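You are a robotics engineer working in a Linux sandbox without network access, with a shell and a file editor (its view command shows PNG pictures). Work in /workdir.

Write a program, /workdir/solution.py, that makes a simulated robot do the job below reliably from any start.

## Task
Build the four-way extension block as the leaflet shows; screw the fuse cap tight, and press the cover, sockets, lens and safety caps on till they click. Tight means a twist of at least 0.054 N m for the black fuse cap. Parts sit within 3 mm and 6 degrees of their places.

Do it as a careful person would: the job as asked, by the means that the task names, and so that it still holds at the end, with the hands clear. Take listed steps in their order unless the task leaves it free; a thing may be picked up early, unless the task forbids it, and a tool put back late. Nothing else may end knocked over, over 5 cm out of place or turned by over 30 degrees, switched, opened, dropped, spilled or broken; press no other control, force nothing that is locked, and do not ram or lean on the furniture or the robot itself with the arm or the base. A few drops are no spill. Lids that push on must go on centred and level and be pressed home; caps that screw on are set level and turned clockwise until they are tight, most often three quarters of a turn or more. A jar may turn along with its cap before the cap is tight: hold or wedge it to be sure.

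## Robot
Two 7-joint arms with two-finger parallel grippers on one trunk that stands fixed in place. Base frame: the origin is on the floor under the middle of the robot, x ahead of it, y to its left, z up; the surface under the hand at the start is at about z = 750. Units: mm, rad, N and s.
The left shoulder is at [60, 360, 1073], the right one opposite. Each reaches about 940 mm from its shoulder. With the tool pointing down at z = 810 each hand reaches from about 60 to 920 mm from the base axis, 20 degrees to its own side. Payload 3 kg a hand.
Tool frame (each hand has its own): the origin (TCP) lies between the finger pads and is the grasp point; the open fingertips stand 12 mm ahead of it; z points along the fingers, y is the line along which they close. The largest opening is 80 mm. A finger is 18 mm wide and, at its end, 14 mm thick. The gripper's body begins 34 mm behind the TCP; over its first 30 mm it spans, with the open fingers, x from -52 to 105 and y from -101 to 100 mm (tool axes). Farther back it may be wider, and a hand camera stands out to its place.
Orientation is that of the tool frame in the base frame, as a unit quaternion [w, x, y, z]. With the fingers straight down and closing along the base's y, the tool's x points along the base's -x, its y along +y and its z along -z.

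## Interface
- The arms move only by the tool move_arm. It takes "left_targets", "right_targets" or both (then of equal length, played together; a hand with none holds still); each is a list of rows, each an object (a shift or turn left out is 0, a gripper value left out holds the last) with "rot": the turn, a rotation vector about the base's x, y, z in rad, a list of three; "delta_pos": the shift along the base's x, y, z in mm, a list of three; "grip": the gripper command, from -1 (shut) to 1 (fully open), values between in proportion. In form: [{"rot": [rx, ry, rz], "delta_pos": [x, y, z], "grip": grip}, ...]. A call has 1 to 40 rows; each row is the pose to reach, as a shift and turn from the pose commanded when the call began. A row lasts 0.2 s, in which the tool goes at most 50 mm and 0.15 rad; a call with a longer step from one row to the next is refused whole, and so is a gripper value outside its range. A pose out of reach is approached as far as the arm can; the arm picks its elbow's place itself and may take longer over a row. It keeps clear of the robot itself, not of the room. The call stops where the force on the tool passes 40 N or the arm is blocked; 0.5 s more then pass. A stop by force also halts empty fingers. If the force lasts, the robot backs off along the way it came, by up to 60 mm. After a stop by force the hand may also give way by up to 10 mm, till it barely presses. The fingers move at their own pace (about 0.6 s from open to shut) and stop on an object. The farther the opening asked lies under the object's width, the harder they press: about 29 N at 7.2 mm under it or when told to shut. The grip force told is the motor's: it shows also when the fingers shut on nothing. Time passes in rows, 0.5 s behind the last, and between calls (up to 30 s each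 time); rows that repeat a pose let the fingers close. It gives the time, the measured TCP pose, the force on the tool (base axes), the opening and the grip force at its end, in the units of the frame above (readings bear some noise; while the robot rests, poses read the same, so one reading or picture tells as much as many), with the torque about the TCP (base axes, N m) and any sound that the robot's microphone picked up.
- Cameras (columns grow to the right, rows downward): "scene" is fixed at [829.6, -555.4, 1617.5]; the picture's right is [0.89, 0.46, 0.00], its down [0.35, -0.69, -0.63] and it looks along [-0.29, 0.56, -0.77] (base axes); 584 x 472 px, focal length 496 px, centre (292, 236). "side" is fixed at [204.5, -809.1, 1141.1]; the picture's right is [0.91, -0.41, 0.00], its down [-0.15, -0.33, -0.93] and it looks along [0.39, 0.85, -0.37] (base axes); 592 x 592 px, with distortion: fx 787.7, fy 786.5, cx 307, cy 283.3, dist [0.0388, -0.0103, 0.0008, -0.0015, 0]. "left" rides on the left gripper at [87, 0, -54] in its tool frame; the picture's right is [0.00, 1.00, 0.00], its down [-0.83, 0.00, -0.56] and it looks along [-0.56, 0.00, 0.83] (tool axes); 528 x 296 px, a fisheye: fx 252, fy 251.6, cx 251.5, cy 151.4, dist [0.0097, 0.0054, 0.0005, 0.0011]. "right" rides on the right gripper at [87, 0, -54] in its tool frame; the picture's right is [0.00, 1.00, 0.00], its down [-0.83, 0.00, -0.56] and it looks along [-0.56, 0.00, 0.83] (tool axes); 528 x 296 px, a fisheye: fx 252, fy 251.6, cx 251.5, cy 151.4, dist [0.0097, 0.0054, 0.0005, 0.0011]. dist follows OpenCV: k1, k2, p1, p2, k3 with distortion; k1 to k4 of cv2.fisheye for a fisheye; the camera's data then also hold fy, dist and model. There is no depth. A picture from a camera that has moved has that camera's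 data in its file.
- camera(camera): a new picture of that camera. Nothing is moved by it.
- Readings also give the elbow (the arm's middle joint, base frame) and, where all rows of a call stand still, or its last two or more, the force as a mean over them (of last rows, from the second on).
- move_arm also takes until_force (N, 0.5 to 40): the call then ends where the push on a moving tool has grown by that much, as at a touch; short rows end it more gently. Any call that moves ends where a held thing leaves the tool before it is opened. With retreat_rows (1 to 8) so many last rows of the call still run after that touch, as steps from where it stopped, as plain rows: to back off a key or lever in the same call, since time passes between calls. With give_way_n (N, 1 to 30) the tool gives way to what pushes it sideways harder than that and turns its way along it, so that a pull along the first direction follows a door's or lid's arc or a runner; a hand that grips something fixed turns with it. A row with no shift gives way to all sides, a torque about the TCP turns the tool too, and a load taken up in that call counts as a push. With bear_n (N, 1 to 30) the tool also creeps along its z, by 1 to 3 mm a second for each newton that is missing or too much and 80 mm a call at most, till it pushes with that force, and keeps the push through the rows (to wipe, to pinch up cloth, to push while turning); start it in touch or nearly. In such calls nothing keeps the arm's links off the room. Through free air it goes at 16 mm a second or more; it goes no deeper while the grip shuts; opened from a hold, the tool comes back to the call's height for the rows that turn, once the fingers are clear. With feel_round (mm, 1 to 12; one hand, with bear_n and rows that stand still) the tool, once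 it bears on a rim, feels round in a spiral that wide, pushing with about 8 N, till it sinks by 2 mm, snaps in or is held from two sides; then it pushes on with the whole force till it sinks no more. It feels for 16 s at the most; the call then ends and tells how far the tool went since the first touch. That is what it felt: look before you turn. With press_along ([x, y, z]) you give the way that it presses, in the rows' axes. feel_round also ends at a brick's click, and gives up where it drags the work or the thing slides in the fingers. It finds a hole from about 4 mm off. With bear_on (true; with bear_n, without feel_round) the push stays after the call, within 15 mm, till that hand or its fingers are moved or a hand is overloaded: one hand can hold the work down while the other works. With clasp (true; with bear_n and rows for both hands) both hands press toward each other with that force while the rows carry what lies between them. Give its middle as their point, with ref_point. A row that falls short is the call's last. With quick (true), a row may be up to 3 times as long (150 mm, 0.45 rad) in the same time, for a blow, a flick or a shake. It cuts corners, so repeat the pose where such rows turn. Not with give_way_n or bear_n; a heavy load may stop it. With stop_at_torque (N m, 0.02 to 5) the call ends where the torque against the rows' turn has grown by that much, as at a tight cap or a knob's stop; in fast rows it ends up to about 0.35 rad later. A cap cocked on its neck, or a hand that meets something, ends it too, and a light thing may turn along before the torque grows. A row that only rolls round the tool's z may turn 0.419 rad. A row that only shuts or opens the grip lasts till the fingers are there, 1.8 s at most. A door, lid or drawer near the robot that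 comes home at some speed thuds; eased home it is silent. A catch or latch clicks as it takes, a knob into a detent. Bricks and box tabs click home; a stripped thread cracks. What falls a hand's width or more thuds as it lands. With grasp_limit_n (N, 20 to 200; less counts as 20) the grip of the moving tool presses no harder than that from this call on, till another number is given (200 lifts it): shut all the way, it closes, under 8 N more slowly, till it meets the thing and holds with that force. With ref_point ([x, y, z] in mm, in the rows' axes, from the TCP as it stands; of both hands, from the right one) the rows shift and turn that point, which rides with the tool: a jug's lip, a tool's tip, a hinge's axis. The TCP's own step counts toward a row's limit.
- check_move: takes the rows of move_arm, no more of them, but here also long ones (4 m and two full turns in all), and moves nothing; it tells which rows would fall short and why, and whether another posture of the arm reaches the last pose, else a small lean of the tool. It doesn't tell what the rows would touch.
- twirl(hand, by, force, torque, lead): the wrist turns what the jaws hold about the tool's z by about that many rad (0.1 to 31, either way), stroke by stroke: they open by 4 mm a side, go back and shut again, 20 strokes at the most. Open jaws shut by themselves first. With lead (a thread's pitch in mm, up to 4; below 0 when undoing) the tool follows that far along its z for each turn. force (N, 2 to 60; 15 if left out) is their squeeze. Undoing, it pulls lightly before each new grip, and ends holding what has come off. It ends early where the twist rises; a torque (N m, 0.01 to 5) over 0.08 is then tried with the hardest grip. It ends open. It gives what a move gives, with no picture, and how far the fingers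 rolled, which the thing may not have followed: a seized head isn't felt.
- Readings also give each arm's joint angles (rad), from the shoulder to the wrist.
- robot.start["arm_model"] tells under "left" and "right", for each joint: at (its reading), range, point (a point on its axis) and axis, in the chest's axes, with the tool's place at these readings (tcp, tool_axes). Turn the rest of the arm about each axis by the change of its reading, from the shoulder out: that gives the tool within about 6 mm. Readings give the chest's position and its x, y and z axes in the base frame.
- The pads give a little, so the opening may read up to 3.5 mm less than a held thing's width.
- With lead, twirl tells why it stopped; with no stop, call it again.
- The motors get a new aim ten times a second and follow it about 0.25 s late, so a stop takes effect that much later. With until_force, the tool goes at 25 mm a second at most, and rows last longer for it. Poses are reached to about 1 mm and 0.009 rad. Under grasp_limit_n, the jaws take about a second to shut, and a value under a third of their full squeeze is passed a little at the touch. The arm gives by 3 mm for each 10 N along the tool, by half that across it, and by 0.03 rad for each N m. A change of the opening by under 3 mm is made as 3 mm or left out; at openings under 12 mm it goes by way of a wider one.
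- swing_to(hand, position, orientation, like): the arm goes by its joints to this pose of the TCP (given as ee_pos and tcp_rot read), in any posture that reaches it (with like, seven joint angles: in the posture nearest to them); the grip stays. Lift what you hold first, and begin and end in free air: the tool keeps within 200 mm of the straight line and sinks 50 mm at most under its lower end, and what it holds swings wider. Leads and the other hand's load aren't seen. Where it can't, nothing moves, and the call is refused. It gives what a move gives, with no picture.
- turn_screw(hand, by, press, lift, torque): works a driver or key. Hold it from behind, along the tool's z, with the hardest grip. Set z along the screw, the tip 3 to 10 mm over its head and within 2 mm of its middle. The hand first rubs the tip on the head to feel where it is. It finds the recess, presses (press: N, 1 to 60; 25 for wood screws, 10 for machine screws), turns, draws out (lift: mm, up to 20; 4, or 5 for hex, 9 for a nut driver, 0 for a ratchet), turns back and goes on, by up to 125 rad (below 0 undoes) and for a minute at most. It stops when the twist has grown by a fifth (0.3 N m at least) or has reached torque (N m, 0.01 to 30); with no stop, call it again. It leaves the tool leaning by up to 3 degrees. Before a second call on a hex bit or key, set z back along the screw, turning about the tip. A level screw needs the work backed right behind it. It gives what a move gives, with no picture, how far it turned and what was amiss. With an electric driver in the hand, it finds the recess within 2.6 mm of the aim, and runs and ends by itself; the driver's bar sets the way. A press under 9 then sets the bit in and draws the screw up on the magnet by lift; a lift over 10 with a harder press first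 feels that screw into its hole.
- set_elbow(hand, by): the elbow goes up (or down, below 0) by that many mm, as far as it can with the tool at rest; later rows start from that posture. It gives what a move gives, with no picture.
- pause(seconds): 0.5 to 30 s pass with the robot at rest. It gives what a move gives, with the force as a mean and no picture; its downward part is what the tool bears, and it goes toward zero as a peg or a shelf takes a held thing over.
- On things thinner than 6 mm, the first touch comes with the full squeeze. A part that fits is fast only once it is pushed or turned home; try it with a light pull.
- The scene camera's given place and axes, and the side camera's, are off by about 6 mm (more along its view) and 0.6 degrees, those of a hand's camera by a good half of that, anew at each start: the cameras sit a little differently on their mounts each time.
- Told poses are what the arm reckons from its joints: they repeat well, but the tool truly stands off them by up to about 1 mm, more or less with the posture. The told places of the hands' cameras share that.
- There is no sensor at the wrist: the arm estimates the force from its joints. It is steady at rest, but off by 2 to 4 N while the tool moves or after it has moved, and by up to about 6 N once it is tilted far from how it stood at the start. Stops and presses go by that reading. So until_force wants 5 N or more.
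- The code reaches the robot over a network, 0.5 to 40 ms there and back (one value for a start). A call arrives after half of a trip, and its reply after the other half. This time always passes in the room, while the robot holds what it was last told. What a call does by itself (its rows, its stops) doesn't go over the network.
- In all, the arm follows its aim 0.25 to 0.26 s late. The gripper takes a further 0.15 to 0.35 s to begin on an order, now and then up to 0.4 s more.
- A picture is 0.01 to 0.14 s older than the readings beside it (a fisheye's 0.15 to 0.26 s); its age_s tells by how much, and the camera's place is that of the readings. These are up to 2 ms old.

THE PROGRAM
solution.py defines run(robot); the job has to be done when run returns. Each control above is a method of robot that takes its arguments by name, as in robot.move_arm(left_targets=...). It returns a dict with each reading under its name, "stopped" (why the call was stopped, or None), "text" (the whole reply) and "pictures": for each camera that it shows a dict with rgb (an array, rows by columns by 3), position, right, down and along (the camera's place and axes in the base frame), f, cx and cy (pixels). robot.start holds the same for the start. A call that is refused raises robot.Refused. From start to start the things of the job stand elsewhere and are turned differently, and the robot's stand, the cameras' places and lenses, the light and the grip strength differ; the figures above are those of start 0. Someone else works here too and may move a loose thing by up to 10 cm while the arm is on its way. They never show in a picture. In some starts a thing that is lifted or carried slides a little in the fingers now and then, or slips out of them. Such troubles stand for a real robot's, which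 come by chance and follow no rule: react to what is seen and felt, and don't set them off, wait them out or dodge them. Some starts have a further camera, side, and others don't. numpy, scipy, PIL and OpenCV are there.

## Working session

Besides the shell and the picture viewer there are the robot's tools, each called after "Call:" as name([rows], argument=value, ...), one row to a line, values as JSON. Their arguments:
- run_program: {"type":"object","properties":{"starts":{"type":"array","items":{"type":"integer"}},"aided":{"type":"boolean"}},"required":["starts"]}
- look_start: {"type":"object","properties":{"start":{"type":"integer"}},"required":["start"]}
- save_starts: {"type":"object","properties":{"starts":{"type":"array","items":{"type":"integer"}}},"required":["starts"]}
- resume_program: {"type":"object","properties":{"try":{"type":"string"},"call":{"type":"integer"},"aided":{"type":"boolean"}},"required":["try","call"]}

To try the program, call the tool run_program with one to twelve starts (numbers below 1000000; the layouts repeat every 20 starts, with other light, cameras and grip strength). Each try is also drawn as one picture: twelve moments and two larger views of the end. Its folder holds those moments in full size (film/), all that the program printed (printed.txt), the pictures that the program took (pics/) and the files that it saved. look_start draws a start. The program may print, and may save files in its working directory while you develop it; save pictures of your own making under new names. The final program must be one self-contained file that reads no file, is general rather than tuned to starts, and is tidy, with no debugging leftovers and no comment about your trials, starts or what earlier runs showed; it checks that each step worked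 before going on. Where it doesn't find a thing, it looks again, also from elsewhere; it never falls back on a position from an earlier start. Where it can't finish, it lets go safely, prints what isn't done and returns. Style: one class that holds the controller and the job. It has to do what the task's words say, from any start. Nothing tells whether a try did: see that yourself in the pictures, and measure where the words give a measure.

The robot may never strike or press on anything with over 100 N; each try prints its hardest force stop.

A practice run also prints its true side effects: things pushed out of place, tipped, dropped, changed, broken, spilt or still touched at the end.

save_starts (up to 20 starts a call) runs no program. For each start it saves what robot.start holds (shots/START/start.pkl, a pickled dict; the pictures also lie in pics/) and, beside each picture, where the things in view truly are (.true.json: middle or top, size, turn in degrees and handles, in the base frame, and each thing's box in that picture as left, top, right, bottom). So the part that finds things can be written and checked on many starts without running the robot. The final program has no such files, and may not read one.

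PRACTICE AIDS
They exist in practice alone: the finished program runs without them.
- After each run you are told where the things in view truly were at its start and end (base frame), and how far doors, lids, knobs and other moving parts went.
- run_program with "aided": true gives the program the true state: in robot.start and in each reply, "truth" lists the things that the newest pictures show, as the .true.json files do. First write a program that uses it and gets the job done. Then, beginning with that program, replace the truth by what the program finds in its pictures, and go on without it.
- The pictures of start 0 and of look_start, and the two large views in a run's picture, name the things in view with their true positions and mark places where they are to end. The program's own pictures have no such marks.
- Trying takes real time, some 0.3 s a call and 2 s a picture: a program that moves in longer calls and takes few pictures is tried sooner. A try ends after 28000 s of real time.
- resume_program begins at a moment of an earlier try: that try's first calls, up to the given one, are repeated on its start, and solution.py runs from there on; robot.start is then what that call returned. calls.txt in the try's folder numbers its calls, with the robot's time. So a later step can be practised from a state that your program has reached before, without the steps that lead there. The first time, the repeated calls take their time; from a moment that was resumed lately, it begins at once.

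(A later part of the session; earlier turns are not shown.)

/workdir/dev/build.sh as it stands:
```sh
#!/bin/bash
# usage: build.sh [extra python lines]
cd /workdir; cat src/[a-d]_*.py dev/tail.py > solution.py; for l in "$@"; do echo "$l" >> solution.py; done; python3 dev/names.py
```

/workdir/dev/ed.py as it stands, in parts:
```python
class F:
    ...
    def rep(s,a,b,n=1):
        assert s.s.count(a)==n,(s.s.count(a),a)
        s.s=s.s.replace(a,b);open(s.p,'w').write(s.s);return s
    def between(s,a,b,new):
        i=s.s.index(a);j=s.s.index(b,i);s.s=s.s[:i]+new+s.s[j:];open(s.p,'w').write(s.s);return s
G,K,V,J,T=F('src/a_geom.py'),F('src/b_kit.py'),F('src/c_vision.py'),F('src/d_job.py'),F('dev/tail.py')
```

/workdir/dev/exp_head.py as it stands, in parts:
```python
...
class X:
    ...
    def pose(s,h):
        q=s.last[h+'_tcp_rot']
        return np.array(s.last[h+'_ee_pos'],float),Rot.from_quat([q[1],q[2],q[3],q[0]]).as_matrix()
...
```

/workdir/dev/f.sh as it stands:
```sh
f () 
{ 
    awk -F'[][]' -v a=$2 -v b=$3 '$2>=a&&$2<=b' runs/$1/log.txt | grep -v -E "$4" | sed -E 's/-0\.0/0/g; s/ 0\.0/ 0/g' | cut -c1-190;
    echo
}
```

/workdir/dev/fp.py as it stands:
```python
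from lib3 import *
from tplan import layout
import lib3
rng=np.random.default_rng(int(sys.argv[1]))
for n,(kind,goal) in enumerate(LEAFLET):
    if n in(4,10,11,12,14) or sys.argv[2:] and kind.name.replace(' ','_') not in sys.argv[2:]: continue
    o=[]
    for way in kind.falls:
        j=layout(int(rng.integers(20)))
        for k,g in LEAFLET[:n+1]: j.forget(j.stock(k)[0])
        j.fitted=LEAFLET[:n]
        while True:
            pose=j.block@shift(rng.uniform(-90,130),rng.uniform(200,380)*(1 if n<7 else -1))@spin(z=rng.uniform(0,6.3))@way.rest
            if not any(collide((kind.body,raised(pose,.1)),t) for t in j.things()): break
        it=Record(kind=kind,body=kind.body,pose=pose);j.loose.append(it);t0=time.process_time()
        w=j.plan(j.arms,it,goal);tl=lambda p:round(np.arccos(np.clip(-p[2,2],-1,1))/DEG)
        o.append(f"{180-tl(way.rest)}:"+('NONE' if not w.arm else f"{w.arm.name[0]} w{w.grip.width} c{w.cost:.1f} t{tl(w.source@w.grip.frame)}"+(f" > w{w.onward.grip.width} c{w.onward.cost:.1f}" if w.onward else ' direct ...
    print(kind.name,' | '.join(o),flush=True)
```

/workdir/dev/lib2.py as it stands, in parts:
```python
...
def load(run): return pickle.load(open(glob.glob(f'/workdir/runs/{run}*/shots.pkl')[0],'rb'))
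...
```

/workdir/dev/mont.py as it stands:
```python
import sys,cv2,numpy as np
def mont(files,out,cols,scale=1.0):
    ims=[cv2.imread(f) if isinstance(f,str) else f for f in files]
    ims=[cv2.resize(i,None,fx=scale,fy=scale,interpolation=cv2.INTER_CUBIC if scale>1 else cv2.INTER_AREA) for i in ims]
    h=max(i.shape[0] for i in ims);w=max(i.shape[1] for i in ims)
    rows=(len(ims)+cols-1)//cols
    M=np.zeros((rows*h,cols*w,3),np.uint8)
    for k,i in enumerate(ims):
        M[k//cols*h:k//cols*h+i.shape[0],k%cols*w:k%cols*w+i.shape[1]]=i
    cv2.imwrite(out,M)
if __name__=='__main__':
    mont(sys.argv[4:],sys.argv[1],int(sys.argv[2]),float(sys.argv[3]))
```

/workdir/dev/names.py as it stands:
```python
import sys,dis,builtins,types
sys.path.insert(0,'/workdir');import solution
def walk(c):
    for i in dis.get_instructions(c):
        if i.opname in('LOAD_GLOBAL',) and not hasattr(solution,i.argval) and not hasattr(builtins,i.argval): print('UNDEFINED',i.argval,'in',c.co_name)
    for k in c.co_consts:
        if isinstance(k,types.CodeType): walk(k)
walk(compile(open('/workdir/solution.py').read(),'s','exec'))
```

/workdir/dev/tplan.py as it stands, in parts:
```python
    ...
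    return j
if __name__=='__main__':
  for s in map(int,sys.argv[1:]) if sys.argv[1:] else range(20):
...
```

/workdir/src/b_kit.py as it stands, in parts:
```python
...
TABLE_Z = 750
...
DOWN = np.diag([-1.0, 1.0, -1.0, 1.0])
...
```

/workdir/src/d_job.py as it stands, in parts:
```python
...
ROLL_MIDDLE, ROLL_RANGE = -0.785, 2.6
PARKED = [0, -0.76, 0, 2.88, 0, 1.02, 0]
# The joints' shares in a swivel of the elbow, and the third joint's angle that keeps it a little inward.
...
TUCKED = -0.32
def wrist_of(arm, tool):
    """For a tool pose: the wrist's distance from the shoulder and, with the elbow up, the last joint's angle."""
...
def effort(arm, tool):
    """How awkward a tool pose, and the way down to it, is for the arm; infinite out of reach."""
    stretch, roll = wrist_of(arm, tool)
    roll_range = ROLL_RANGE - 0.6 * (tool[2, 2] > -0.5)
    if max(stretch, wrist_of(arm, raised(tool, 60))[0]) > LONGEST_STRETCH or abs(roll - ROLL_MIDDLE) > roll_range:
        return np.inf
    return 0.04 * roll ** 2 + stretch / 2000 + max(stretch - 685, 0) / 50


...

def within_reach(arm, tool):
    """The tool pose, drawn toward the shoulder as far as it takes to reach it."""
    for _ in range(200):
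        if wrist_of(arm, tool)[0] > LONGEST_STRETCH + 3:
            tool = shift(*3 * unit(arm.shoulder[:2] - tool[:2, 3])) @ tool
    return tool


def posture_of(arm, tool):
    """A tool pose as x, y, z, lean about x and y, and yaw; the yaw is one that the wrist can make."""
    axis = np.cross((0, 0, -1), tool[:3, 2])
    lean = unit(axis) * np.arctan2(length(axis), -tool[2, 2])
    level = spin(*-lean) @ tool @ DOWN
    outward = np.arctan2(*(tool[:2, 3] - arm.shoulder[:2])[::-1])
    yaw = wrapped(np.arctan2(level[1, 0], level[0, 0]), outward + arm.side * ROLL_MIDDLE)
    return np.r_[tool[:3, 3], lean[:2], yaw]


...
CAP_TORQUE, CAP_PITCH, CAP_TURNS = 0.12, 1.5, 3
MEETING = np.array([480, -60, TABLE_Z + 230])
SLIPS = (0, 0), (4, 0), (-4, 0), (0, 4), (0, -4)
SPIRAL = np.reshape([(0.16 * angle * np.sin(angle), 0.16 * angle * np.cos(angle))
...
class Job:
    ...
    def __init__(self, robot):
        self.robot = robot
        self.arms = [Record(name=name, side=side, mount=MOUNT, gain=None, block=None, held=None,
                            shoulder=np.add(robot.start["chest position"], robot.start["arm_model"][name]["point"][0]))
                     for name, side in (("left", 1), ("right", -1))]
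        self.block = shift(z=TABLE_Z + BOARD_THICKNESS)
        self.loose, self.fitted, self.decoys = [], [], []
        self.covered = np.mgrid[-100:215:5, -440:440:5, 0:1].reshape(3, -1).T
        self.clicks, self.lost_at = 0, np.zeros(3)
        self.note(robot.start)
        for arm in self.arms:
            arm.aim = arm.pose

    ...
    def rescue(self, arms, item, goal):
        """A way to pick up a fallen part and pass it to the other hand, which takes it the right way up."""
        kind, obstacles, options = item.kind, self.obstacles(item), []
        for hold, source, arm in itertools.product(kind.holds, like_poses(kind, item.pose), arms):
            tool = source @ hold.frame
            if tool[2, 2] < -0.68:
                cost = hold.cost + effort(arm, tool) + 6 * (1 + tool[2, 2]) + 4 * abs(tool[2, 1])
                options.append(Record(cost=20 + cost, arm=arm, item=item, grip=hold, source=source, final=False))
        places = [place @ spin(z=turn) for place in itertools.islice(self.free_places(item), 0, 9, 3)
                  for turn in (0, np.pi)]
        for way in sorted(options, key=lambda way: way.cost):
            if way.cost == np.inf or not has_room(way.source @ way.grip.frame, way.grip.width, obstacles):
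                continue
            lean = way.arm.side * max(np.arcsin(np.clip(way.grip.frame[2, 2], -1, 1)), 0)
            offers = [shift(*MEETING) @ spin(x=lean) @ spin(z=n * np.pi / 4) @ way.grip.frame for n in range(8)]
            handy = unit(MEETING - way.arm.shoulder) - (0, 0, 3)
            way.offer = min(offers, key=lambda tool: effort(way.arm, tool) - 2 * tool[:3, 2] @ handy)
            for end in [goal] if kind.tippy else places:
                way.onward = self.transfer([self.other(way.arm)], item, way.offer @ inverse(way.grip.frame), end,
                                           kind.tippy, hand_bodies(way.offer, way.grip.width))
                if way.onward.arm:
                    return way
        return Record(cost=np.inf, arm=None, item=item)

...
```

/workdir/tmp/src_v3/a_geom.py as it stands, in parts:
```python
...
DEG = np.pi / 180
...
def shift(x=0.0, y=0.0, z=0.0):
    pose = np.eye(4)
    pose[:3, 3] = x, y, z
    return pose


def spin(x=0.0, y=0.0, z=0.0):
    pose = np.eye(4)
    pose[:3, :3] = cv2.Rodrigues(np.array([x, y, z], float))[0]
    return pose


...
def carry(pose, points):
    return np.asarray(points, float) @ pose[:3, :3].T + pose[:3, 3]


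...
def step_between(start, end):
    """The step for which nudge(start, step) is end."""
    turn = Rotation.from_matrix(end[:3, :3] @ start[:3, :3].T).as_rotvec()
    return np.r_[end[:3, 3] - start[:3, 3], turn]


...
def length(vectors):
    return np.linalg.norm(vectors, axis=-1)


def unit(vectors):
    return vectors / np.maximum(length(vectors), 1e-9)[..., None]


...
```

```bash
cd /workdir/dev && cat lib3.py tplan.py ed.py | head -90; cat > ik.py <<'EOF'
from lib3 import *
from scipy.optimize import least_squares
S=pickle.load(open('/workdir/shots/0/start.pkl','rb'))
def fk(name,q):
    m=S['arm_model'][name];pose=np.eye(4);pts=[]
    for p,a,t in zip(m['point'],m['axis'],np.subtract(q,m['at'])):
        pts.append(carry(pose,p)+(0,0,1073));pose=pose@shift(*p)@spin(*unit(np.array(a))*t)@shift(*-np.array(p))
    t=shift(*m['tcp']);t[:3,:3]=np.array(m['tool_axes']).T
    return shift(z=1073)@pose@t,np.array(pts)
def ik(arm,tool,q0=None,q3=TUCKED,w=20):
    m=S['arm_model'][arm.name];R=np.array(m['range'])
    if q0 is None:
        wr=carry(tool,(0,0,-207))-arm.shoulder
        q0=[-arm.side*np.arctan2(wr[1],wr[0])+.3,.2,q3,2,0,1,wrist_of(arm,tool)[1]]
    q0=np.clip(q0,R[:,0]+.02,R[:,1]-.02)
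    f=least_squares(lambda q:np.r_[step_between(fk(arm.name,q)[0],tool)*(1,1,1,300,300,300),w*(q[2]-q3)],q0,bounds=R.T)
    margin=np.minimum(f.x-R[:,0],R[:,1]-f.x)
    return Record(q=f.x,err=length(f.fun[:6]),margin=margin.min(),which=margin.argmin()+1,pts=fk(arm.name,f.x)[1])
ARMS=[Record(name=n,side=s,shoulder=np.array([60,360*s,1073.])) for n,s in(('left',1),('right',-1))]
if __name__=='__main__':
  for M in (MEETING,):
    for arm in ARMS:
      for tilt in (0,30,60,90,110):
        o=[]
        for yaw in range(-180,180,45):
            tool=shift(*M)@spin(x=-arm.side*tilt*DEG)@spin(z=yaw*DEG)@DOWN
            r=ik(arm,tool);o.append(f"{yaw}:{'X' if r.err>1 else ''}{r.margin:.2f}/{r.which} E{r.pts[3,1]:.0f} d{wrist_of(arm,tool)[1]-r.q[6]:.1f}{'!' if effort(arm,tool)==np.inf else ''}")
        print(arm.name,tilt,' | '.join(o))
EOF
OMP_NUM_THREADS=1 python3 ik.py
```

```text
import sys,pickle,glob,time,re,json
exec(''.join(open(f).read() for f in sorted(glob.glob('/workdir/src/[a-d]_*.py'))+['/workdir/dev/tail.py']))
from mont import mont
exec('def draw'+open('/workdir/dev/lib2.py').read().split('def draw')[1])
_R={}
def rec(run):
    if run not in _R: _R[run]=pickle.load(open(sorted(glob.glob(f'/workdir/runs/*{run}/rec.pkl'))[-1],'rb'))
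    return _R[run]
def get(run,n):
    v,s=unblob(rec(run)['views'][n]);j=Job.__new__(Job);j.lost_at=np.zeros(3);vars(j).update(s);[vars(a).setdefault("home",a.block) for a in j.arms];[a.held and vars(a.held).setdefault("gripped",a.held.pose) for a in j.arms];TRUTH['now']=v.truth or [];CALLS[0]=n
    return v,j,j.arms[v.hand=='right']
LOG=sys.stdout
def label(im,t): cv2.putText(im,str(t),(3,14),0,.5,(0,255,255));return im
def crop_at(v,im,point,scale,size):
    c=project(v.lens,carry(inverse(v.eye),point));h,w=v.valid.shape
    return cv2.getRectSubPix(im,(int(size[0]*scale),int(size[1]*scale)),(float(round((w-1-c[0])*scale)),float(round((h-1-c[1])*scale))))
def show(run,n,scale=2.5,size=(208,150),over=True):
    v,j,arm=get(run,n);it=j.things(arm.block);c=carry(v.tool,(0,0,45))
    if arm.held:
        j.track_held(arm,v)
    if arm.held: it=[(arm.held.body,v.tool@arm.held.pose)]+it;c=carry(v.tool,(0,0,22))
    im=draw(v,it if over else [],scale,gain=float(v.gain[1])*1.2)
    return label(crop_at(v,im,c,scale,size) if size else im,f'{n} {v.who[-25:]}')
def truths(v,k): return [t for t in (v.truth or []) if KEYS[k.name] in t['name'] and 'yaw' in t]
def tpose(t): return shift(*t['centre'][:2],t['foot_top_z'][0]+.3)@spin(z=(t['yaw']+90)*DEG)
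def tile(v,body,pose,over=True,px=260,mm=60,g=1.8,txt=''):
    c=carry(pose,(body.low+body.high)/2);sz=mm*252/length(c-v.eye[:3,3]);sc=min(px/sz,6)
    im=crop_at(v,draw(v,[(body,pose)] if over else [],sc,gain=float(v.gain[1])*g),c,sc,(sz,sz))
    return label(cv2.resize(im,(px,px)),txt or v.n)
from lib3 import *
HOME={FUSE_CAP.name:[(120,-220,0)],INLET.name:[(115,340,0)],BLUE.name:[(45,305,6)],BROWN.name:[(-55,305,6)],GREEN.name:[(-5,305,6)],FUSE.name:[(115,220,0)],SOCKET.name:[(-45,-230,0),(-45,-305,0),(37,-230,0),(37,-305,0)],LENS.name:[(120,-275,6)],SWITCH.name:[(115,275,0)],COVER.name:[(110,0,0)],SAFETY_CAP.name:[(-45,-380,3),(37,-380,3)]}
def layout(s):
    th={}
    for f in glob.glob(f'../shots/{s}/pics/*.true.json'):
        for t in json.load(open(f))['things']: th[(t['name'],tuple(t.get('centre',[0])))]=t
    j=Job(Record(start=pickle.load(open(f'../shots/{s}/start.pkl','rb'))))
    c=[t for t in th.values() if 'block cover' in t['name']][0]['centre'];j.block=shift(c[0]-110,c[1],762)
    for k in ALLK[1:]:
        L=[t for t in th.values() if KEYS[k.name] in t['name'] and 'yaw' in t]
        P=[shift(*t['centre'][:2],t['foot_top_z'][0]+t['tilt']*.5)@spin(y=-t['tilt']*DEG)@spin(z=(t['yaw']+90)*DEG) for t in L]
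        for h in HOME[k.name]:
            if len(P)<len(HOME[k.name]) and all(length(p[:2,3]-carry(j.block,h)[:2])>9 for p in P): P.append(j.block@shift(*h))
        j.loose+=[Record(kind=k,body=k.body,pose=p) for p in P]
    cv=j.covered;hold=[(115,220),(120,-275),(-45,-380),(37,-380)]+[(x,y) for x in (45,-5,-55) for y in (220,390)]
    j.covered=cv[(np.abs(cv[:,:2])<(42,178)).all(1)|np.any([length(cv[:,:2]-h)<15 for h in hold],0)]
    return j
if __name__=='__main__':
  for s in map(int,sys.argv[1:]) if sys.argv[1:] else range(20):
    j=layout(s);out=[];t0=time.time()
    for kind,goal in LEAFLET:
        for _ in range(3):
            w=min([j.plan(j.arms,i,goal) for i in j.stock(kind)],key=lambda w:w.cost+w.item.pose[2,3]/10)
            if w.arm is None: out.append(kind.name+' NOPLAN');break
            tl=np.arccos(-w.grip.frame[2,2])/DEG
            if w.cost>1.25: out.append(f"{kind.name} {w.arm.name[0]} c{w.cost:.1f} w{w.grip.width} t{tl:.0f}"+('' if w.final else ' RELAY'+fv(w.target[:2,3])))
            if w.final: break
            w.item.pose=j.block@w.target
        j.forget(w.item);j.fitted.append((kind,goal))
    print(s,fv(j.block[:2,3]),f'{time.time()-t0:.0f}s','; '.join(out),flush=True)
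class F:
    def __init__(s,p): s.p=p if p.startswith('/') else '/workdir/'+p;s.s=open(s.p).read()
    def rep(s,a,b,n=1):
        assert s.s.count(a)==n,(s.s.count(a),a)
        s.s=s.s.replace(a,b);open(s.p,'w').write(s.s);return s
    def between(s,a,b,new):
        i=s.s.index(a);j=s.s.index(b,i);s.s=s.s[:i]+new+s.s[j:];open(s.p,'w').write(s.s);return s
G,K,V,J,T=F('src/a_geom.py'),F('src/b_kit.py'),F('src/c_vision.py'),F('src/d_job.py'),F('dev/tail.py')
left 0 -180:1.03/4 E236 d0.1 | -135:1.03/4 E236 d0.1 | -90:1.03/4 E236 d0.1 | -45:1.03/4 E236 d0.1 | 0:1.03/4 E236 d0.1 | 45:0.57/7 E236 d0.1 | 90:X0.00/7 E188 d0.3! | 135:0.44/7 E236 d0.1
left 30 -180:0.57/7 E262 d0.2 | -135:0.82/4 E262 d0.2 | -90:0.82/4 E262 d0.2 | -45:0.82/4 E262 d0.2 | 0:0.82/4 E262 d0.2 | 45:0.82/4 E262 d0.2 | 90:0.45/7 E262 d0.2 | 135:X0.00/7 E290 d-0.1!
left 60 -180:X0.00/7 E273 d-0.1! | -135:0.57/7 E268 d0.2 | -90:0.77/4 E268 d0.2 | -45:0.77/4 E268 d0.2 | 0:0.77/4 E268 d0.2 | 45:0.77/4 E268 d0.2 | 90:0.77/4 E268 d0.2 | 135:0.44/7 E268 d0.2
left 90 -180:0.01/7 E251 d0.2! | -135:0.22/7 E251 d0.2! | -90:0.71/4 E251 d0.2 | -45:0.71/4 E251 d0.2 | 0:0.71/4 E251 d0.2 | 45:0.71/4 E251 d0.2 | 90:0.71/4 E251 d0.2 | 135:0.71/4 E251 d0.2!
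left 110 -180:0.10/7 E221 d0.2! | -135:0.12/7 E221 d0.2! | -90:0.63/5 E221 d0.2 | -45:0.63/5 E221 d0.2 | 0:0.63/5 E221 d0.2 | 45:0.63/5 E221 d0.2 | 90:0.63/5 E221 d0.2 | 135:0.63/5 E221 d0.2!
right 0 -180:0.74/4 E-306 d0.0 | -135:0.33/7 E-306 d0.0 | -90:X0.00/7 E-289 d0.1! | -45:0.68/7 E-306 d0.0 | 0:0.74/4 E-306 d0.0 | 45:0.74/4 E-306 d0.0 | 90:0.74/4 E-306 d0.0 | 135:0.74/4 E-306 d0.0
right 30 -180:0.41/7 E-326 d0.1 | -135:X0.00/7 E-322 d0.2! | -90:0.60/4 E-326 d0.1 | -45:0.60/4 E-326 d0.1 | 0:0.60/4 E-326 d0.1 | 45:0.60/4 E-326 d0.1 | 90:0.60/4 E-326 d0.1 | 135:0.60/4 E-326 d0.1
right 60 -180:X0.00/7 E-340 d-0.1! | -135:0.50/7 E-325 d0.1 | -90:0.57/4 E-325 d0.1 | -45:0.57/4 E-325 d0.1 | 0:0.57/4 E-325 d0.1 | 45:0.57/4 E-325 d0.1 | 90:0.57/4 E-325 d0.1 | 135:0.51/7 E-325 d0.1
right 90 -180:0.04/7 E-306 d0.2! | -135:0.57/4 E-306 d0.2! | -90:0.57/4 E-306 d0.2 | -45:0.57/4 E-306 d0.2 | 0:0.57/4 E-306 d0.2 | 45:0.57/4 E-306 d0.2 | 90:0.57/4 E-306 d0.2 | 135:0.19/7 E-306 d0.2!
right 110 -180:0.15/7 E-281 d0.2! | -135:0.62/4 E-281 d0.2! | -90:0.62/4 E-281 d0.2 | -45:0.62/4 E-281 d0.2 | 0:0.62/4 E-281 d0.2 | 45:0.62/4 E-281 d0.2 | 90:0.62/4 E-281 d0.2 | 135:0.07/7 E-281 d0.2!
```

```bash
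cd /workdir && cat > dev/e_.py <<'EOF'
from ed import *
J.rep("""    return 0.04 * roll ** 2 + stretch / 2000 + max(stretch - 685, 0) / 50
""","""    crossing = max(-arm.side * tool[1, 3] - 180, 0)
    return 0.04 * roll ** 2 + stretch / 2000 + max(stretch - 685, 0) / 50 + crossing / 30
""")
J.rep("outward + arm.side * ROLL_MIDDLE)\n    return np.r_","outward + arm.side * wrist_of(arm, tool)[1])\n    return np.r_")
J.between("            lean = way.arm.side * max(","            for end in [goal] if kind.tippy else places:","""            way.offer = offer(way.arm, way.grip)
""")
J.rep("""            for end in [goal] if kind.tippy else places:
""","""            for end in [] if way.offer is None else [goal] if kind.tippy else places:
""")
J.rep("""def within_reach(arm, tool):""",'''def offer(arm, hold):
    """The tool pose, pointing across to the other arm, that holds a part out as upright as can be; or None."""
    lean = arm.side * max(np.arcsin(np.clip(hold.frame[2, 2], -1, 1)), 0)
    tools = [shift(*MEETING) @ spin(x=lean) @ spin(z=yaw * DEG) @ hold.frame for yaw in range(0, 360, 15)]
    tools = [tool for tool in tools if abs(tool[0, 2]) < 0.1 and arm.side * tool[1, 2] < 0.1]
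    return min((tool for tool in tools if effort(arm, tool) < np.inf), key=lambda tool: effort(arm, tool), default=None)


def within_reach(arm, tool):''')
J.rep("MEETING = np.array([480, -60, TABLE_Z + 230])\n","")
J.rep("PARKED = [0,","MEETING = 480, -60, TABLE_Z + 230\nPARKED = [0,")
EOF
cd dev && python3 e_.py && export OMP_NUM_THREADS=1 && (python3 fp.py 1 > ../tmp/fp1.txt 2>&1 & python3 tplan.py > ../tmp/tp.txt 2>&1; wait; cat ../tmp/fp1.txt ../tmp/tp.txt)
```

```text
inlet 90:NONE 0s | 90:l w28 c20.6 t0 > w28 c6.5 0s | 90:l w20 c20.8 t15 > w20 c1.3 0s | 90:l w20 c20.9 t15 > w20 c1.2 0s | 180:l w20 c20.2 t0 > w28 c0.5 0s
switch 90:l w26 c21.5 t15 > w26 c0.5 1s | 90:l w20 c20.5 t0 > w20 c2.1 0s | 180:l w26 c20.3 t0 > w26 c0.5 0s
brown rail 7:l w16 c0.7 t7 direct 0s | 7:l w16 c0.6 t7 direct 0s | 90:l w3 c20.4 t0 > w16 c3.1 0s | 90:l w3 c20.4 t0 > w16 c2.8 0s
green rail 7:l w16 c0.6 t7 direct 0s | 7:l w16 c0.5 t7 direct 0s | 90:l w3 c20.4 t0 > w16 c2.8 0s | 90:l w3 c20.3 t0 > w16 c2.7 0s
cover 7:r w58 c0.9 t7 direct 0s | 15:l w13 c1.6 t15 direct 0s | 15:l w13 c1.6 t15 direct 0s | 30:l w13 c1.7 t30 direct 0s | 30:l w13 c1.9 t30 direct 0s
fuse 0:l w6 c0.4 t0 direct 0s | 90:l w6 c21.2 t0 > w6 c1.5 2s
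fuse cap 90:NONE 2s | 180:r w21 c20.3 t0 > w21 c0.6 1s
lens 55:r w13 c1.9 t41 direct 0s | 90:r w6 c20.9 t0 > w13 c1.2 6s | 180:r w6 c20.3 t0 > w13 c0.5 4s
socket 25:r w48 c0.6 t25 direct 0s | 25:r w42 c0.6 t25 direct 0s | 180:r w48 c20.3 t0 > w42 c2.4 1s | 155:r w48 c20.3 t5 > w42 c0.5 1s | 155:r w42 c20.9 t5 > w48 c0.6 2s
safety cap 34:r w24 c2.2 t34 direct 0s | 134:r w23.5 c20.3 t1 > w11.5 c0.6 0s | 180:r w23.5 c20.3 t0 > w11.5 c0.6 0s
0 (580.0 50.0) 3s 
1 (630.0 100.0) 3s lens r c1.3 w13 t7
2 (580.0 0.0) 2s 
3 (730.0 0.0) 3s blue rail l c2.1 w16 t14; cover r c4.5 w13 t28; fuse cap r c3.8 w21 t7 RELAY(-76.0 0.0); lens r c1.3 w13 t7
4 (580.0 50.0) 3s 
5 (580.0 0.0) 16s socket r c4.5 w42 t14 RELAY(90.0 -40.0)
6 (630.0 0.0) 2s 
7 (680.0 -50.0) 2s blue rail l c1.9 w16 t14; cover r c1.3 w58 t7
8 (730.0 150.0) 7s inlet l c1.4 w28 t7; cover l c2.3 w13 t7; fuse cap r c5.0 w21 t21 RELAY(-76.0 -160.0); lens r c14.4 w13 t14 RELAY(-76.0 -160.0); socket l c1.4 w42 t7; socket r c1.3 w48 t7; socket r c3.4 w42 t0 RELAY(-76.0 -240.0)
9 (580.0 100.0) 3s 
10 (580.0 -50.0) 2s 
11 (580.0 100.0) 3s 
12 (580.0 0.0) 2s 
13 (680.0 50.0) 2s cover l c1.4 w58 t7
14 (680.0 150.0) 4s fuse cap r c3.5 w21 t7 RELAY(-76.0 -160.0); lens l c5.0 w13 t35
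15 (630.0 -50.0) 2s 
16 (630.0 150.0) 4s fuse cap r c3.1 w21 t0 RELAY(-76.0 -160.0); lens l c2.3 w13 t21
17 (580.0 0.0) 3s 
18 (580.0 100.0) 4s 
19 (580.0 100.0) 4s 
```

```bash
cd /workdir/dev && export OMP_NUM_THREADS=1 && sed -i "s/('NONE' if not w.arm/('NONE'+fv(pose[:2,3])+fv(j.block[:2,3]) if not w.arm/" fp.py && (for s in 1 2 3 4 5; do python3 fp.py $s inlet fuse_cap fuse; done > ../tmp/fp1.txt 2>&1 & for s in 6 7 8 9 10; do python3 fp.py $s inlet fuse_cap fuse; done > ../tmp/fp2.txt 2>&1; wait; cat ../tmp/fp1.txt ../tmp/fp2.txt | sort | cut -c1-200)
```

```text
fuse 0:l w6 c0.4 t0 direct 0s | 90:l w6 c21.3 t0 > w6 c1.5 2s
fuse 0:l w6 c0.5 t0 direct 0s | 90:NONE(544.5 202.1)(580.0 0.0) 1s
fuse 0:l w6 c0.5 t0 direct 0s | 90:l w6 c21.2 t0 > w6 c0.6 2s
fuse 0:l w6 c0.5 t0 direct 0s | 90:l w6 c21.2 t0 > w6 c1.5 2s
fuse 0:l w6 c0.5 t0 direct 0s | 90:l w6 c21.2 t0 > w6 c1.5 2s
fuse 0:l w6 c0.5 t0 direct 0s | 90:l w6 c21.2 t0 > w6 c1.5 3s
fuse 0:l w6 c0.5 t0 direct 0s | 90:l w6 c21.2 t0 > w6 c1.5 3s
fuse 0:l w6 c0.5 t0 direct 0s | 90:l w6 c21.3 t0 > w6 c0.6 2s
fuse 0:l w6 c0.5 t0 direct 0s | 90:l w6 c21.3 t0 > w6 c1.5 3s
fuse 0:l w6 c0.6 t0 direct 0s | 90:l w6 c21.2 t0 > w6 c1.5 2s
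fuse cap 90:NONE(642.4 -238.7)(580.0 100.0) 2s | 180:r w21 c20.3 t0 > w21 c0.6 2s
fuse cap 90:NONE(681.1 -403.5)(630.0 -50.0) 2s | 180:r w21 c20.3 t0 > w21 c0.6 2s
fuse cap 90:NONE(842.6 -237.0)(730.0 0.0) 5s | 180:r w21 c20.3 t0 > w21 c0.6 2s
fuse cap 90:l w21 c21.1 t15 > w21 c0.5 11s | 180:r w21 c20.2 t0 > w21 c0.6 2s
fuse cap 90:r w21 c21.1 t15 > w21 c0.5 5s | 180:r w21 c20.2 t0 > w21 c0.6 2s
fuse cap 90:r w21 c21.1 t15 > w21 c0.5 5s | 180:r w21 c20.3 t0 > w21 c0.6 1s
fuse cap 90:r w21 c21.1 t15 > w21 c0.5 9s | 180:r w21 c20.3 t0 > w21 c0.6 2s
fuse cap 90:r w21 c21.2 t15 > w21 c0.6 1s | 180:r w21 c20.4 t0 > w21 c0.6 2s
fuse cap 90:r w21 c21.2 t15 > w21 c0.6 8s | 180:r w21 c20.2 t0 > w21 c0.6 2s
fuse cap 90:r w21 c21.3 t15 > w21 c0.5 9s | 180:r w21 c20.2 t0 > w21 c0.6 2s
inlet 90:NONE(552.1 399.5)(630.0 150.0) 0s | 90:l w28 c20.6 t0 > w28 c2.8 0s | 90:NONE(660.6 307.3)(580.0 50.0) 0s | 90:l w20 c21.5 t15 > w20 c1.3 0s | 180:l w20 c20.3 t0 > w28 c1.7 0s
inlet 90:NONE(558.6 376.2)(580.0 100.0) 0s | 90:l w28 c20.6 t0 > w28 c6.5 0s | 90:l w20 c20.8 t15 > w20 c1.3 1s | 90:l w20 c20.9 t15 > w20 c1.2 1s | 180:l w20 c20.2 t0 > w28 c0.5 0s
inlet 90:NONE(604.4 350.3)(630.0 150.0) 0s | 90:NONE(546.7 427.3)(630.0 100.0) 0s | 90:NONE(648.9 239.4)(580.0 0.0) 0s | 90:NONE(645.5 326.3)(630.0 100.0) 0s | 180:l w20 c20.3 t0 > w28 c1.7 0s
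inlet 90:NONE(643.1 396.3)(680.0 150.0) 0s | 90:l w28 c20.7 t0 > w28 c1.7 0s | 90:NONE(558.4 381.0)(580.0 100.0) 0s | 90:NONE(588.8 291.8)(580.0 0.0) 0s | 180:l w20 c20.2 t0 > w28 c1.7 0s
inlet 90:NONE(857.2 463.9)(730.0 150.0) 0s | 90:NONE(501.4 303.0)(580.0 -50.0) 0s | 90:l w20 c20.8 t15 > w28 c0.5 1s | 90:NONE(535.6 453.0)(580.0 100.0) 0s | 180:l w20 c20.3 t0 > w28 c0.5 0s
inlet 90:l w28 c20.6 t0 > w28 c0.5 0s | 90:NONE(556.0 357.2)(580.0 0.0) 0s | 90:NONE(665.4 384.2)(580.0 100.0) 0s | 90:l w20 c20.8 t15 > w20 c1.2 0s | 180:l w20 c20.2 t0 > w28 c1.7 0s
inlet 90:l w28 c20.6 t0 > w28 c0.6 0s | 90:NONE(551.9 419.0)(630.0 150.0) 0s | 90:NONE(500.7 379.9)(580.0 0.0) 0s | 90:l w20 c20.8 t15 > w28 c0.8 0s | 180:l w20 c20.2 t0 > w28 c0.5 0s
inlet 90:l w28 c20.6 t0 > w28 c2.8 0s | 90:NONE(647.5 364.8)(580.0 0.0) 0s | 90:l w20 c20.8 t15 > w20 c1.4 1s | 90:l w20 c21.4 t15 > w20 c1.3 0s | 180:l w28 c20.3 t0 > w20 c1.0 0s
inlet 90:l w28 c20.7 t0 > w28 c0.6 0s | 90:l w28 c20.6 t0 > w28 c6.5 0s | 90:NONE(519.3 389.6)(580.0 100.0) 0s | 90:NONE(600.0 372.5)(580.0 0.0) 0s | 180:l w20 c20.2 t0 > w28 c0.5 0s
inlet 90:l w28 c20.7 t0 > w28 c2.8 0s | 90:NONE(655.7 448.9)(580.0 100.0) 0s | 90:l w20 c20.8 t15 > w28 c0.5 0s | 90:NONE(539.7 353.6)(580.0 0.0) 0s | 180:l w28 c20.2 t0 > w28 c0.5 0s
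```

```bash
cd /workdir && export OMP_NUM_THREADS=1 && cp -r src tmp/src_v4 && dev/build.sh "NSLIP=3;POOL=POOL[5:]"
```

```text
(no output)
```

Call:
run_program(starts=[46,47,51,52], aided=true)

```text
start 46: the program ran to its end; ended at 1111 s after 720 calls; force stops 0; side effects: none; picture: runs/020_start46/film.png
truly, at the start (base frame, mm): black mains inlet middle [736.0, 418.0, 773.0], turned 94.0 degrees; brown contact rail middle [575.0, 305.0, 778.0], turned -90.0 degrees; green contact rail middle [625.0, 305.0, 778.0], turned -90.0 degrees; blue contact rail middle [675.0, 305.0, 778.0], turned -90.0 degrees; red push switch middle [745.0, 275.0, 779.0], turned -90.0 degrees; cartridge fuse middle [745.0, 220.0, 778.0], turned -90.0 degrees; white extension block cover middle [740.0, 0.0, 769.0], turned -90.0 degrees; black fuse cap middle [750.0, -220.0, 770.0], turned -90.0 degrees; orange pilot lens middle [750.0, -275.0, 777.0], turned -90.0 degrees; grey socket insert middle [585.0, -230.0, 769.0], turned -90.0 degrees; grey socket insert middle [496.0, -205.0, 759.0], turned 101.0 degrees; grey socket insert middle [667.0, -230.0, 769.0], turned -90.0 degrees; grey socket insert middle [667.0, -305.0, 769.0], turned -90.0 degrees; yellow safety cap middle [506.0, -441.0, 762.0], turned 94.0 degrees; yellow safety cap middle [667.0, -380.0, 776.0], turned -90.0 degrees; white extension block base middle [630.0, 0.0, 778.0], turned -90.0 degrees
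truly, at the end (base frame, mm): black mains inlet middle [629.0, 152.0, 776.0], turned -90.0 degrees; brown contact rail middle [615.0, -53.0, 775.0], turned -90.0 degrees; green contact rail middle [630.0, -53.0, 775.0], turned -90.0 degrees; blue contact rail middle [645.0, -54.0, 775.0], turned -90.0 degrees; red push switch middle [630.0, 120.0, 782.0], turned -90.0 degrees; cartridge fuse middle [630.0, 64.0, 792.0], turned -114.0 degrees; white extension block cover middle [630.0, 0.0, 786.0], turned -90.0 degrees; black fuse cap middle [630.0, 64.0, 804.0], turned -75.0 degrees; orange pilot lens middle [630.0, 92.0, 796.0], turned 70.0 degrees; grey socket insert middle [630.0, -28.0, 794.0], turned -90.0 degrees; grey socket insert middle [630.0, -128.0, 794.0], turned 90.0 degrees; grey socket insert middle [630.0, -78.0, 794.0], turned -90.0 degrees; grey socket insert middle [630.0, 22.0, 794.0], turned -90.0 degrees; yellow safety cap middle [630.0, -128.0, 803.0], turned -90.0 degrees; yellow safety cap middle [630.0, -78.0, 803.0], turned -90.0 degrees
truly, parts that move: top left built-in cupboard drawer slides from 0 (shut) to 353 (open) mm: 0 at the start, 0 to 0 on the way, 0 at the end
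The extension block is built.

start 47: the program ran to its end; ended at 1692 s after 1010 calls; force stops 0; side effects: none; picture: runs/020_start47/film.png
truly, at the start (base frame, mm): black mains inlet middle [810.0, 376.0, 773.0], turned -124.0 degrees; brown contact rail middle [625.0, 255.0, 778.0], turned -90.0 degrees; green contact rail middle [675.0, 255.0, 778.0], turned -90.0 degrees; blue contact rail middle [725.0, 255.0, 778.0], turned -90.0 degrees; red push switch middle [795.0, 225.0, 779.0], turned -90.0 degrees; cartridge fuse middle [795.0, 170.0, 778.0], turned -90.0 degrees; white extension block cover middle [790.0, -50.0, 769.0], turned -90.0 degrees; black fuse cap middle [800.0, -270.0, 770.0], turned -90.0 degrees; orange pilot lens middle [800.0, -325.0, 777.0], turned -90.0 degrees; grey socket insert middle [534.0, -294.0, 757.0], turned -85.0 degrees; grey socket insert middle [635.0, -355.0, 769.0], turned -90.0 degrees; grey socket insert middle [717.0, -280.0, 769.0], turned -90.0 degrees; grey socket insert middle [717.0, -355.0, 769.0], turned -90.0 degrees; yellow safety cap middle [538.0, -218.0, 762.0], turned 114.0 degrees; yellow safety cap middle [717.0, -430.0, 776.0], turned -90.0 degrees; white extension block base middle [680.0, -50.0, 778.0], turned -90.0 degrees
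truly, at the end (base frame, mm): black mains inlet middle [681.0, 102.0, 776.0], turned -90.0 degrees; brown contact rail middle [665.0, -103.0, 775.0], turned -90.0 degrees; green contact rail middle [680.0, -103.0, 775.0], turned -90.0 degrees; blue contact rail middle [695.0, -104.0, 775.0], turned -90.0 degrees; red push switch middle [680.0, 70.0, 782.0], turned -90.0 degrees; cartridge fuse middle [680.0, 14.0, 792.0], turned -106.0 degrees; white extension block cover middle [680.0, -50.0, 786.0], turned -90.0 degrees; black fuse cap middle [680.0, 14.0, 804.0], turned -70.0 degrees; orange pilot lens middle [759.0, -360.0, 769.0], turned -12.0 degrees; grey socket insert middle [534.0, -294.0, 757.0], turned -85.0 degrees; grey socket insert middle [635.0, -355.0, 769.0], turned -90.0 degrees; grey socket insert middle [717.0, -280.0, 769.0], turned -90.0 degrees; grey socket insert middle [717.0, -355.0, 769.0], turned -90.0 degrees; yellow safety cap middle [538.0, -218.0, 762.0], turned 114.0 degrees; yellow safety cap middle [717.0, -430.0, 776.0], turned -90.0 degrees
truly, parts that move: top left built-in cupboard drawer slides from 0 (shut) to 353 (open) mm: 0 at the start, 0 to 0 on the way, 0 at the end
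Stopped: the lens could not be fitted. Not fitted: lens, socket, socket, socket, socket, safety cap, safety cap.

start 51: the program ran to its end; ended at 1168 s after 700 calls; force stops 0; side effects: none; picture: runs/020_start51/film.png
truly, at the start (base frame, mm): black mains inlet middle [617.0, 540.0, 773.0], turned -88.0 degrees; brown contact rail middle [525.0, 405.0, 778.0], turned -90.0 degrees; green contact rail middle [575.0, 405.0, 778.0], turned -90.0 degrees; blue contact rail middle [625.0, 405.0, 778.0], turned -90.0 degrees; red push switch middle [714.0, 519.0, 779.0], turned -138.0 degrees; cartridge fuse middle [695.0, 320.0, 778.0], turned -90.0 degrees; white extension block cover middle [690.0, 100.0, 769.0], turned -90.0 degrees; black fuse cap middle [700.0, -120.0, 770.0], turned -90.0 degrees; orange pilot lens middle [700.0, -175.0, 777.0], turned -90.0 degrees; grey socket insert middle [443.0, -43.0, 759.0], turned -132.0 degrees; grey socket insert middle [443.0, -122.0, 759.0], turned 134.0 degrees; grey socket insert middle [617.0, -130.0, 769.0], turned -90.0 degrees; grey socket insert middle [617.0, -205.0, 769.0], turned -90.0 degrees; yellow safety cap middle [454.0, -188.0, 762.0], turned -47.0 degrees; yellow safety cap middle [617.0, -280.0, 776.0], turned -90.0 degrees; white extension block base middle [580.0, 100.0, 778.0], turned -90.0 degrees
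truly, at the end (base frame, mm): black mains inlet middle [580.0, 253.0, 776.0], turned -90.0 degrees; brown contact rail middle [565.0, 47.0, 775.0], turned -90.0 degrees; green contact rail middle [580.0, 47.0, 775.0], turned -90.0 degrees; blue contact rail middle [595.0, 47.0, 775.0], turned -90.0 degrees; red push switch middle [580.0, 220.0, 782.0], turned 90.0 degrees; cartridge fuse middle [580.0, 164.0, 792.0], turned -102.0 degrees; white extension block cover middle [580.0, 100.0, 786.0], turned -90.0 degrees; black fuse cap middle [580.0, 164.0, 804.0], turned -60.0 degrees; orange pilot lens middle [580.0, 192.0, 796.0], turned -101.0 degrees; grey socket insert middle [580.0, 22.0, 794.0], turned 90.0 degrees; grey socket insert middle [580.0, 122.0, 794.0], turned 90.0 degrees; grey socket insert middle [580.0, 72.0, 794.0], turned -90.0 degrees; grey socket insert middle [580.0, -28.0, 794.0], turned -90.0 degrees; yellow safety cap middle [580.0, -28.0, 803.0], turned 90.0 degrees; yellow safety cap middle [580.0, 22.0, 803.0], turned -90.0 degrees; white extension block base middle [580.0, 100.0, 778.0], turned -90.0 degrees
The extension block is built.

start 52: the program ran to its end; ended at 1067 s after 679 calls; force stops 0; side effects: none; picture: runs/020_start52/film.png
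truly, at the start (base frame, mm): black mains inlet middle [669.0, 431.0, 773.0], turned 66.0 degrees; brown contact rail middle [525.0, 305.0, 778.0], turned -90.0 degrees; green contact rail middle [575.0, 305.0, 778.0], turned -90.0 degrees; blue contact rail middle [625.0, 305.0, 778.0], turned -90.0 degrees; red push switch middle [728.0, 414.0, 779.0], turned 136.0 degrees; cartridge fuse middle [695.0, 220.0, 778.0], turned -90.0 degrees; white extension block cover middle [690.0, 0.0, 769.0], turned -90.0 degrees; black fuse cap middle [700.0, -220.0, 770.0], turned -90.0 degrees; orange pilot lens middle [700.0, -275.0, 777.0], turned -90.0 degrees; grey socket insert middle [434.0, -230.0, 757.0], turned 112.0 degrees; grey socket insert middle [535.0, -305.0, 769.0], turned -90.0 degrees; grey socket insert middle [617.0, -230.0, 769.0], turned -90.0 degrees; grey socket insert middle [617.0, -305.0, 769.0], turned -90.0 degrees; yellow safety cap middle [430.0, -349.0, 762.0], turned -98.0 degrees; yellow safety cap middle [617.0, -380.0, 776.0], turned -90.0 degrees; white extension block base middle [580.0, 0.0, 778.0], turned -90.0 degrees
truly, at the end (base frame, mm): black mains inlet middle [580.0, 152.0, 776.0], turned -90.0 degrees; brown contact rail middle [566.0, -54.0, 775.0], turned -90.0 degrees; green contact rail middle [581.0, -54.0, 775.0], turned -90.0 degrees; blue contact rail middle [596.0, -53.0, 775.0], turned -90.0 degrees; red push switch middle [580.0, 119.0, 782.0], turned 90.0 degrees; cartridge fuse middle [581.0, 64.0, 792.0], turned -104.0 degrees; white extension block cover middle [580.0, 0.0, 786.0], turned -90.0 degrees; black fuse cap middle [580.0, 64.0, 804.0], turned -61.0 degrees; orange pilot lens middle [580.0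, 92.0, 796.0], turned -46.0 degrees; grey socket insert middle [581.0, -128.0, 794.0], turned 90.0 degrees; grey socket insert middle [581.0, -28.0, 794.0], turned -90.0 degrees; grey socket insert middle [581.0, -78.0, 794.0], turned -90.0 degrees; grey socket insert middle [580.0, 22.0, 794.0], turned -90.0 degrees; yellow safety cap middle [581.0, -78.0, 803.0], turned -90.0 degrees; yellow safety cap middle [581.0, -128.0, 803.0], turned -90.0 degrees
truly, parts that move: top left built-in cupboard drawer slides from 0 (shut) to 353 (open) mm: 0 at the start, 0 to 0 on the way, 0 at the end
The extension block is built.
```

```bash
cd /workdir && python3 dev/ev.py 020; source dev/f.sh; grep -n -A400 "===== lens" runs/020_start47/log.txt | grep -v "~" | cut -d- -f2- | cut -c1-170 | head -40
```

```text
46 E372 cover5:rub@248 | fuse6:LOST@267,MOUNT@269,exam@294,rub@316 | fusecap7:yaw@[-75.0] | lens8:LOST@372,MOUNT@374,exam@400,rescue@408,ERRheldx2@433(-1.0 1.9 2.7),rub@440 | socket9:lean@455 | socket10:rubx3@499 | socket11:rub@531 | safetycap13:LOST@580,MOUNT@582 | safetycap14:exam@666,rescue@677
47 E375 inlet0:rubx3@124 | bluerail4:rubx8@236 | fuse6:LOST@298,MOUNT@300,exam@326 | fusecap7:LOST@368,MOUNT@370,exam@397,yaw@[-70.0] | lens8:LOST@444,MOUNT@446,EXAM@472,examx11@520
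51 E409 fusecap7:yaw@[-60.0] | lens8:LOST@327,MOUNT@329,exam@354 | socket9:LOST@403,MOUNT@405,exam@431 | socket10:rubx3@481 | socket11:lean@496,relay@496 | socket12:lean@546,relay@546,rub@582 | safetycap13:LOST@601,MOUNT@603,exam@625 | safetycap14:rescue@658
52 E371 inlet0:rubx3@113 | fusecap7:TAKE@299,exam@323,yaw@[-62.0] | lens8:LOST@369,MOUNT@371,exam@397 | socket9:LOST@441,MOUNT@443,exam@467 | socket10:rubx3@517 | socket11:rub@550 | safetycap13:LOST@598,PINCH@598,TAKE@598,exam@620
397:[429] ===== lens 8 cpu 120
[435]  confirm True 0.32 0.46 (799.8 -325.9 768.1|0.0 -0.0 -0.0)
[438]  settle 0.54>0.56 (799.8 -325.8 768.0|0.0 -0.0 -0.0)
[438]  pinch right final cost 0.7 w13 s0.69 (799.7 -325.5 789.0|0.0 0.0 -0.0) -> (679.7 42.0 808.1|0.0 0.0 60.0) T-err(-0.3 -0.5 -0.1) yaw -0 Ttilt 0
[441]    pinch/lower r t718 (800.0 -325.8 787.9) F (-1.0 0.3 -0.6) op 22.4 E-308  
[442]    grasp/set_opening r t719 (799.9 -325.8 788.0) F (-1.0 0.2 -0.1) op 11.4 E-308  
[444]    bring/travel r t722 (756.5 -192.9 844.4) F (-0.9 0.1 -0.9) op 0.0 E-264 EMULATED: the held thing left the tool 
[446]  MOUNT FAILED
[472]  EXAMINE False lens tilt 55 (781.5 -266.0 769.2) T-err(22.5 94.0 0.2) yaw -5 Ttilt 90
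[472] spot lens NONE
[501] spot safety cap 0.67 (717.9 -431.3 762.1|-0.0 0.0 -2.9)
[501] spot safety cap 0.62 (537.3 -218.8 750.1|-0.0 -0.0 -156.8)
[501] spot socket 0.71 (716.8 -355.6 762.1|0.0 0.0 -0.4)
[501] spot socket 0.68 (533.6 -294.7 750.1|0.0 0.0 -174.4)
[501] spot socket 0.61 (634.7 -355.6 762.1|-0.0 0.0 -179.9)
[501] spot socket 0.57 (716.4 -280.6 762.1|0.0 -0.0 179.9)
[520]  EXAMINE True lens tilt 90 (758.4 -360.9 768.5) T-err(-0.6 -0.9 -0.5) yaw -1 Ttilt 90
[520] spot lens 0.43 (756.3 -369.6 768.5|14.1 120.2 120.2)
[550] spot safety cap 0.65 (717.6 -431.3 762.1|0.0 0.0 -4.3)
[550] spot safety cap 0.64 (536.9 -218.6 750.1|-0.0 -0.0 -159.9)
[550] spot socket 0.71 (533.6 -294.6 750.1|-0.0 0.0 -174.5)
[550] spot socket 0.67 (716.6 -355.6 762.1|0.0 0.0 -0.1)
[550] spot socket 0.60 (716.5 -280.7 762.1|0.0 -0.0 180.0)
[550] spot socket 0.59 (634.5 -355.5 762.1|-0.0 0.0 -179.8)
[569]  EXAMINE True lens tilt 90 (758.4 -361.0 768.5) T-err(-0.6 -1.0 -0.5) yaw -0 Ttilt 90
[569] spot lens 0.51 (756.5 -369.7 768.5|13.1 120.8 120.8)
[599] spot safety cap 0.63 (717.7 -431.4 762.1|0.0 0.0 -4.2)
[599] spot safety cap 0.59 (536.9 -218.3 750.1|-0.0 -0.0 -168.1)
[599] spot socket 0.70 (533.7 -294.6 750.1|0.0 0.0 -174.5)
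[599] spot socket 0.61 (716.7 -355.6 762.1|0.0 -0.0 0.5)
[599] spot socket 0.60 (634.2 -355.5 762.1|0.0 -0.0 0.2)
[599] spot socket 0.60 (716.7 -280.5 762.1|-0.0 0.0 -179.9)
[618]  EXAMINE True lens tilt 90 (758.6 -361.1 768.5) T-err(-0.4 -1.1 -0.5) yaw -2 Ttilt 90
[618] spot lens 0.45 (756.4 -369.7 768.5|14.7 119.9 119.9)
[648] spot safety cap 0.65 (717.6 -431.4 762.1|-0.0 0.0 -3.4)
[648] spot safety cap 0.59 (536.9 -218.7 750.1|-0.0 -0.0 -159.5)
[648] spot socket 0.69 (533.6 -294.5 750.1|0.0 0.0 -174.5)
[648] spot socket 0.63 (634.6 -355.5 762.1|0.0 0.0 -179.4)
[648] spot socket 0.62 (716.5 -355.7 762.1|0.0 0.0 0.0)
[648] spot socket 0.60 (716.6 -280.7 762.1|0.0 -0.0 180.0)
```

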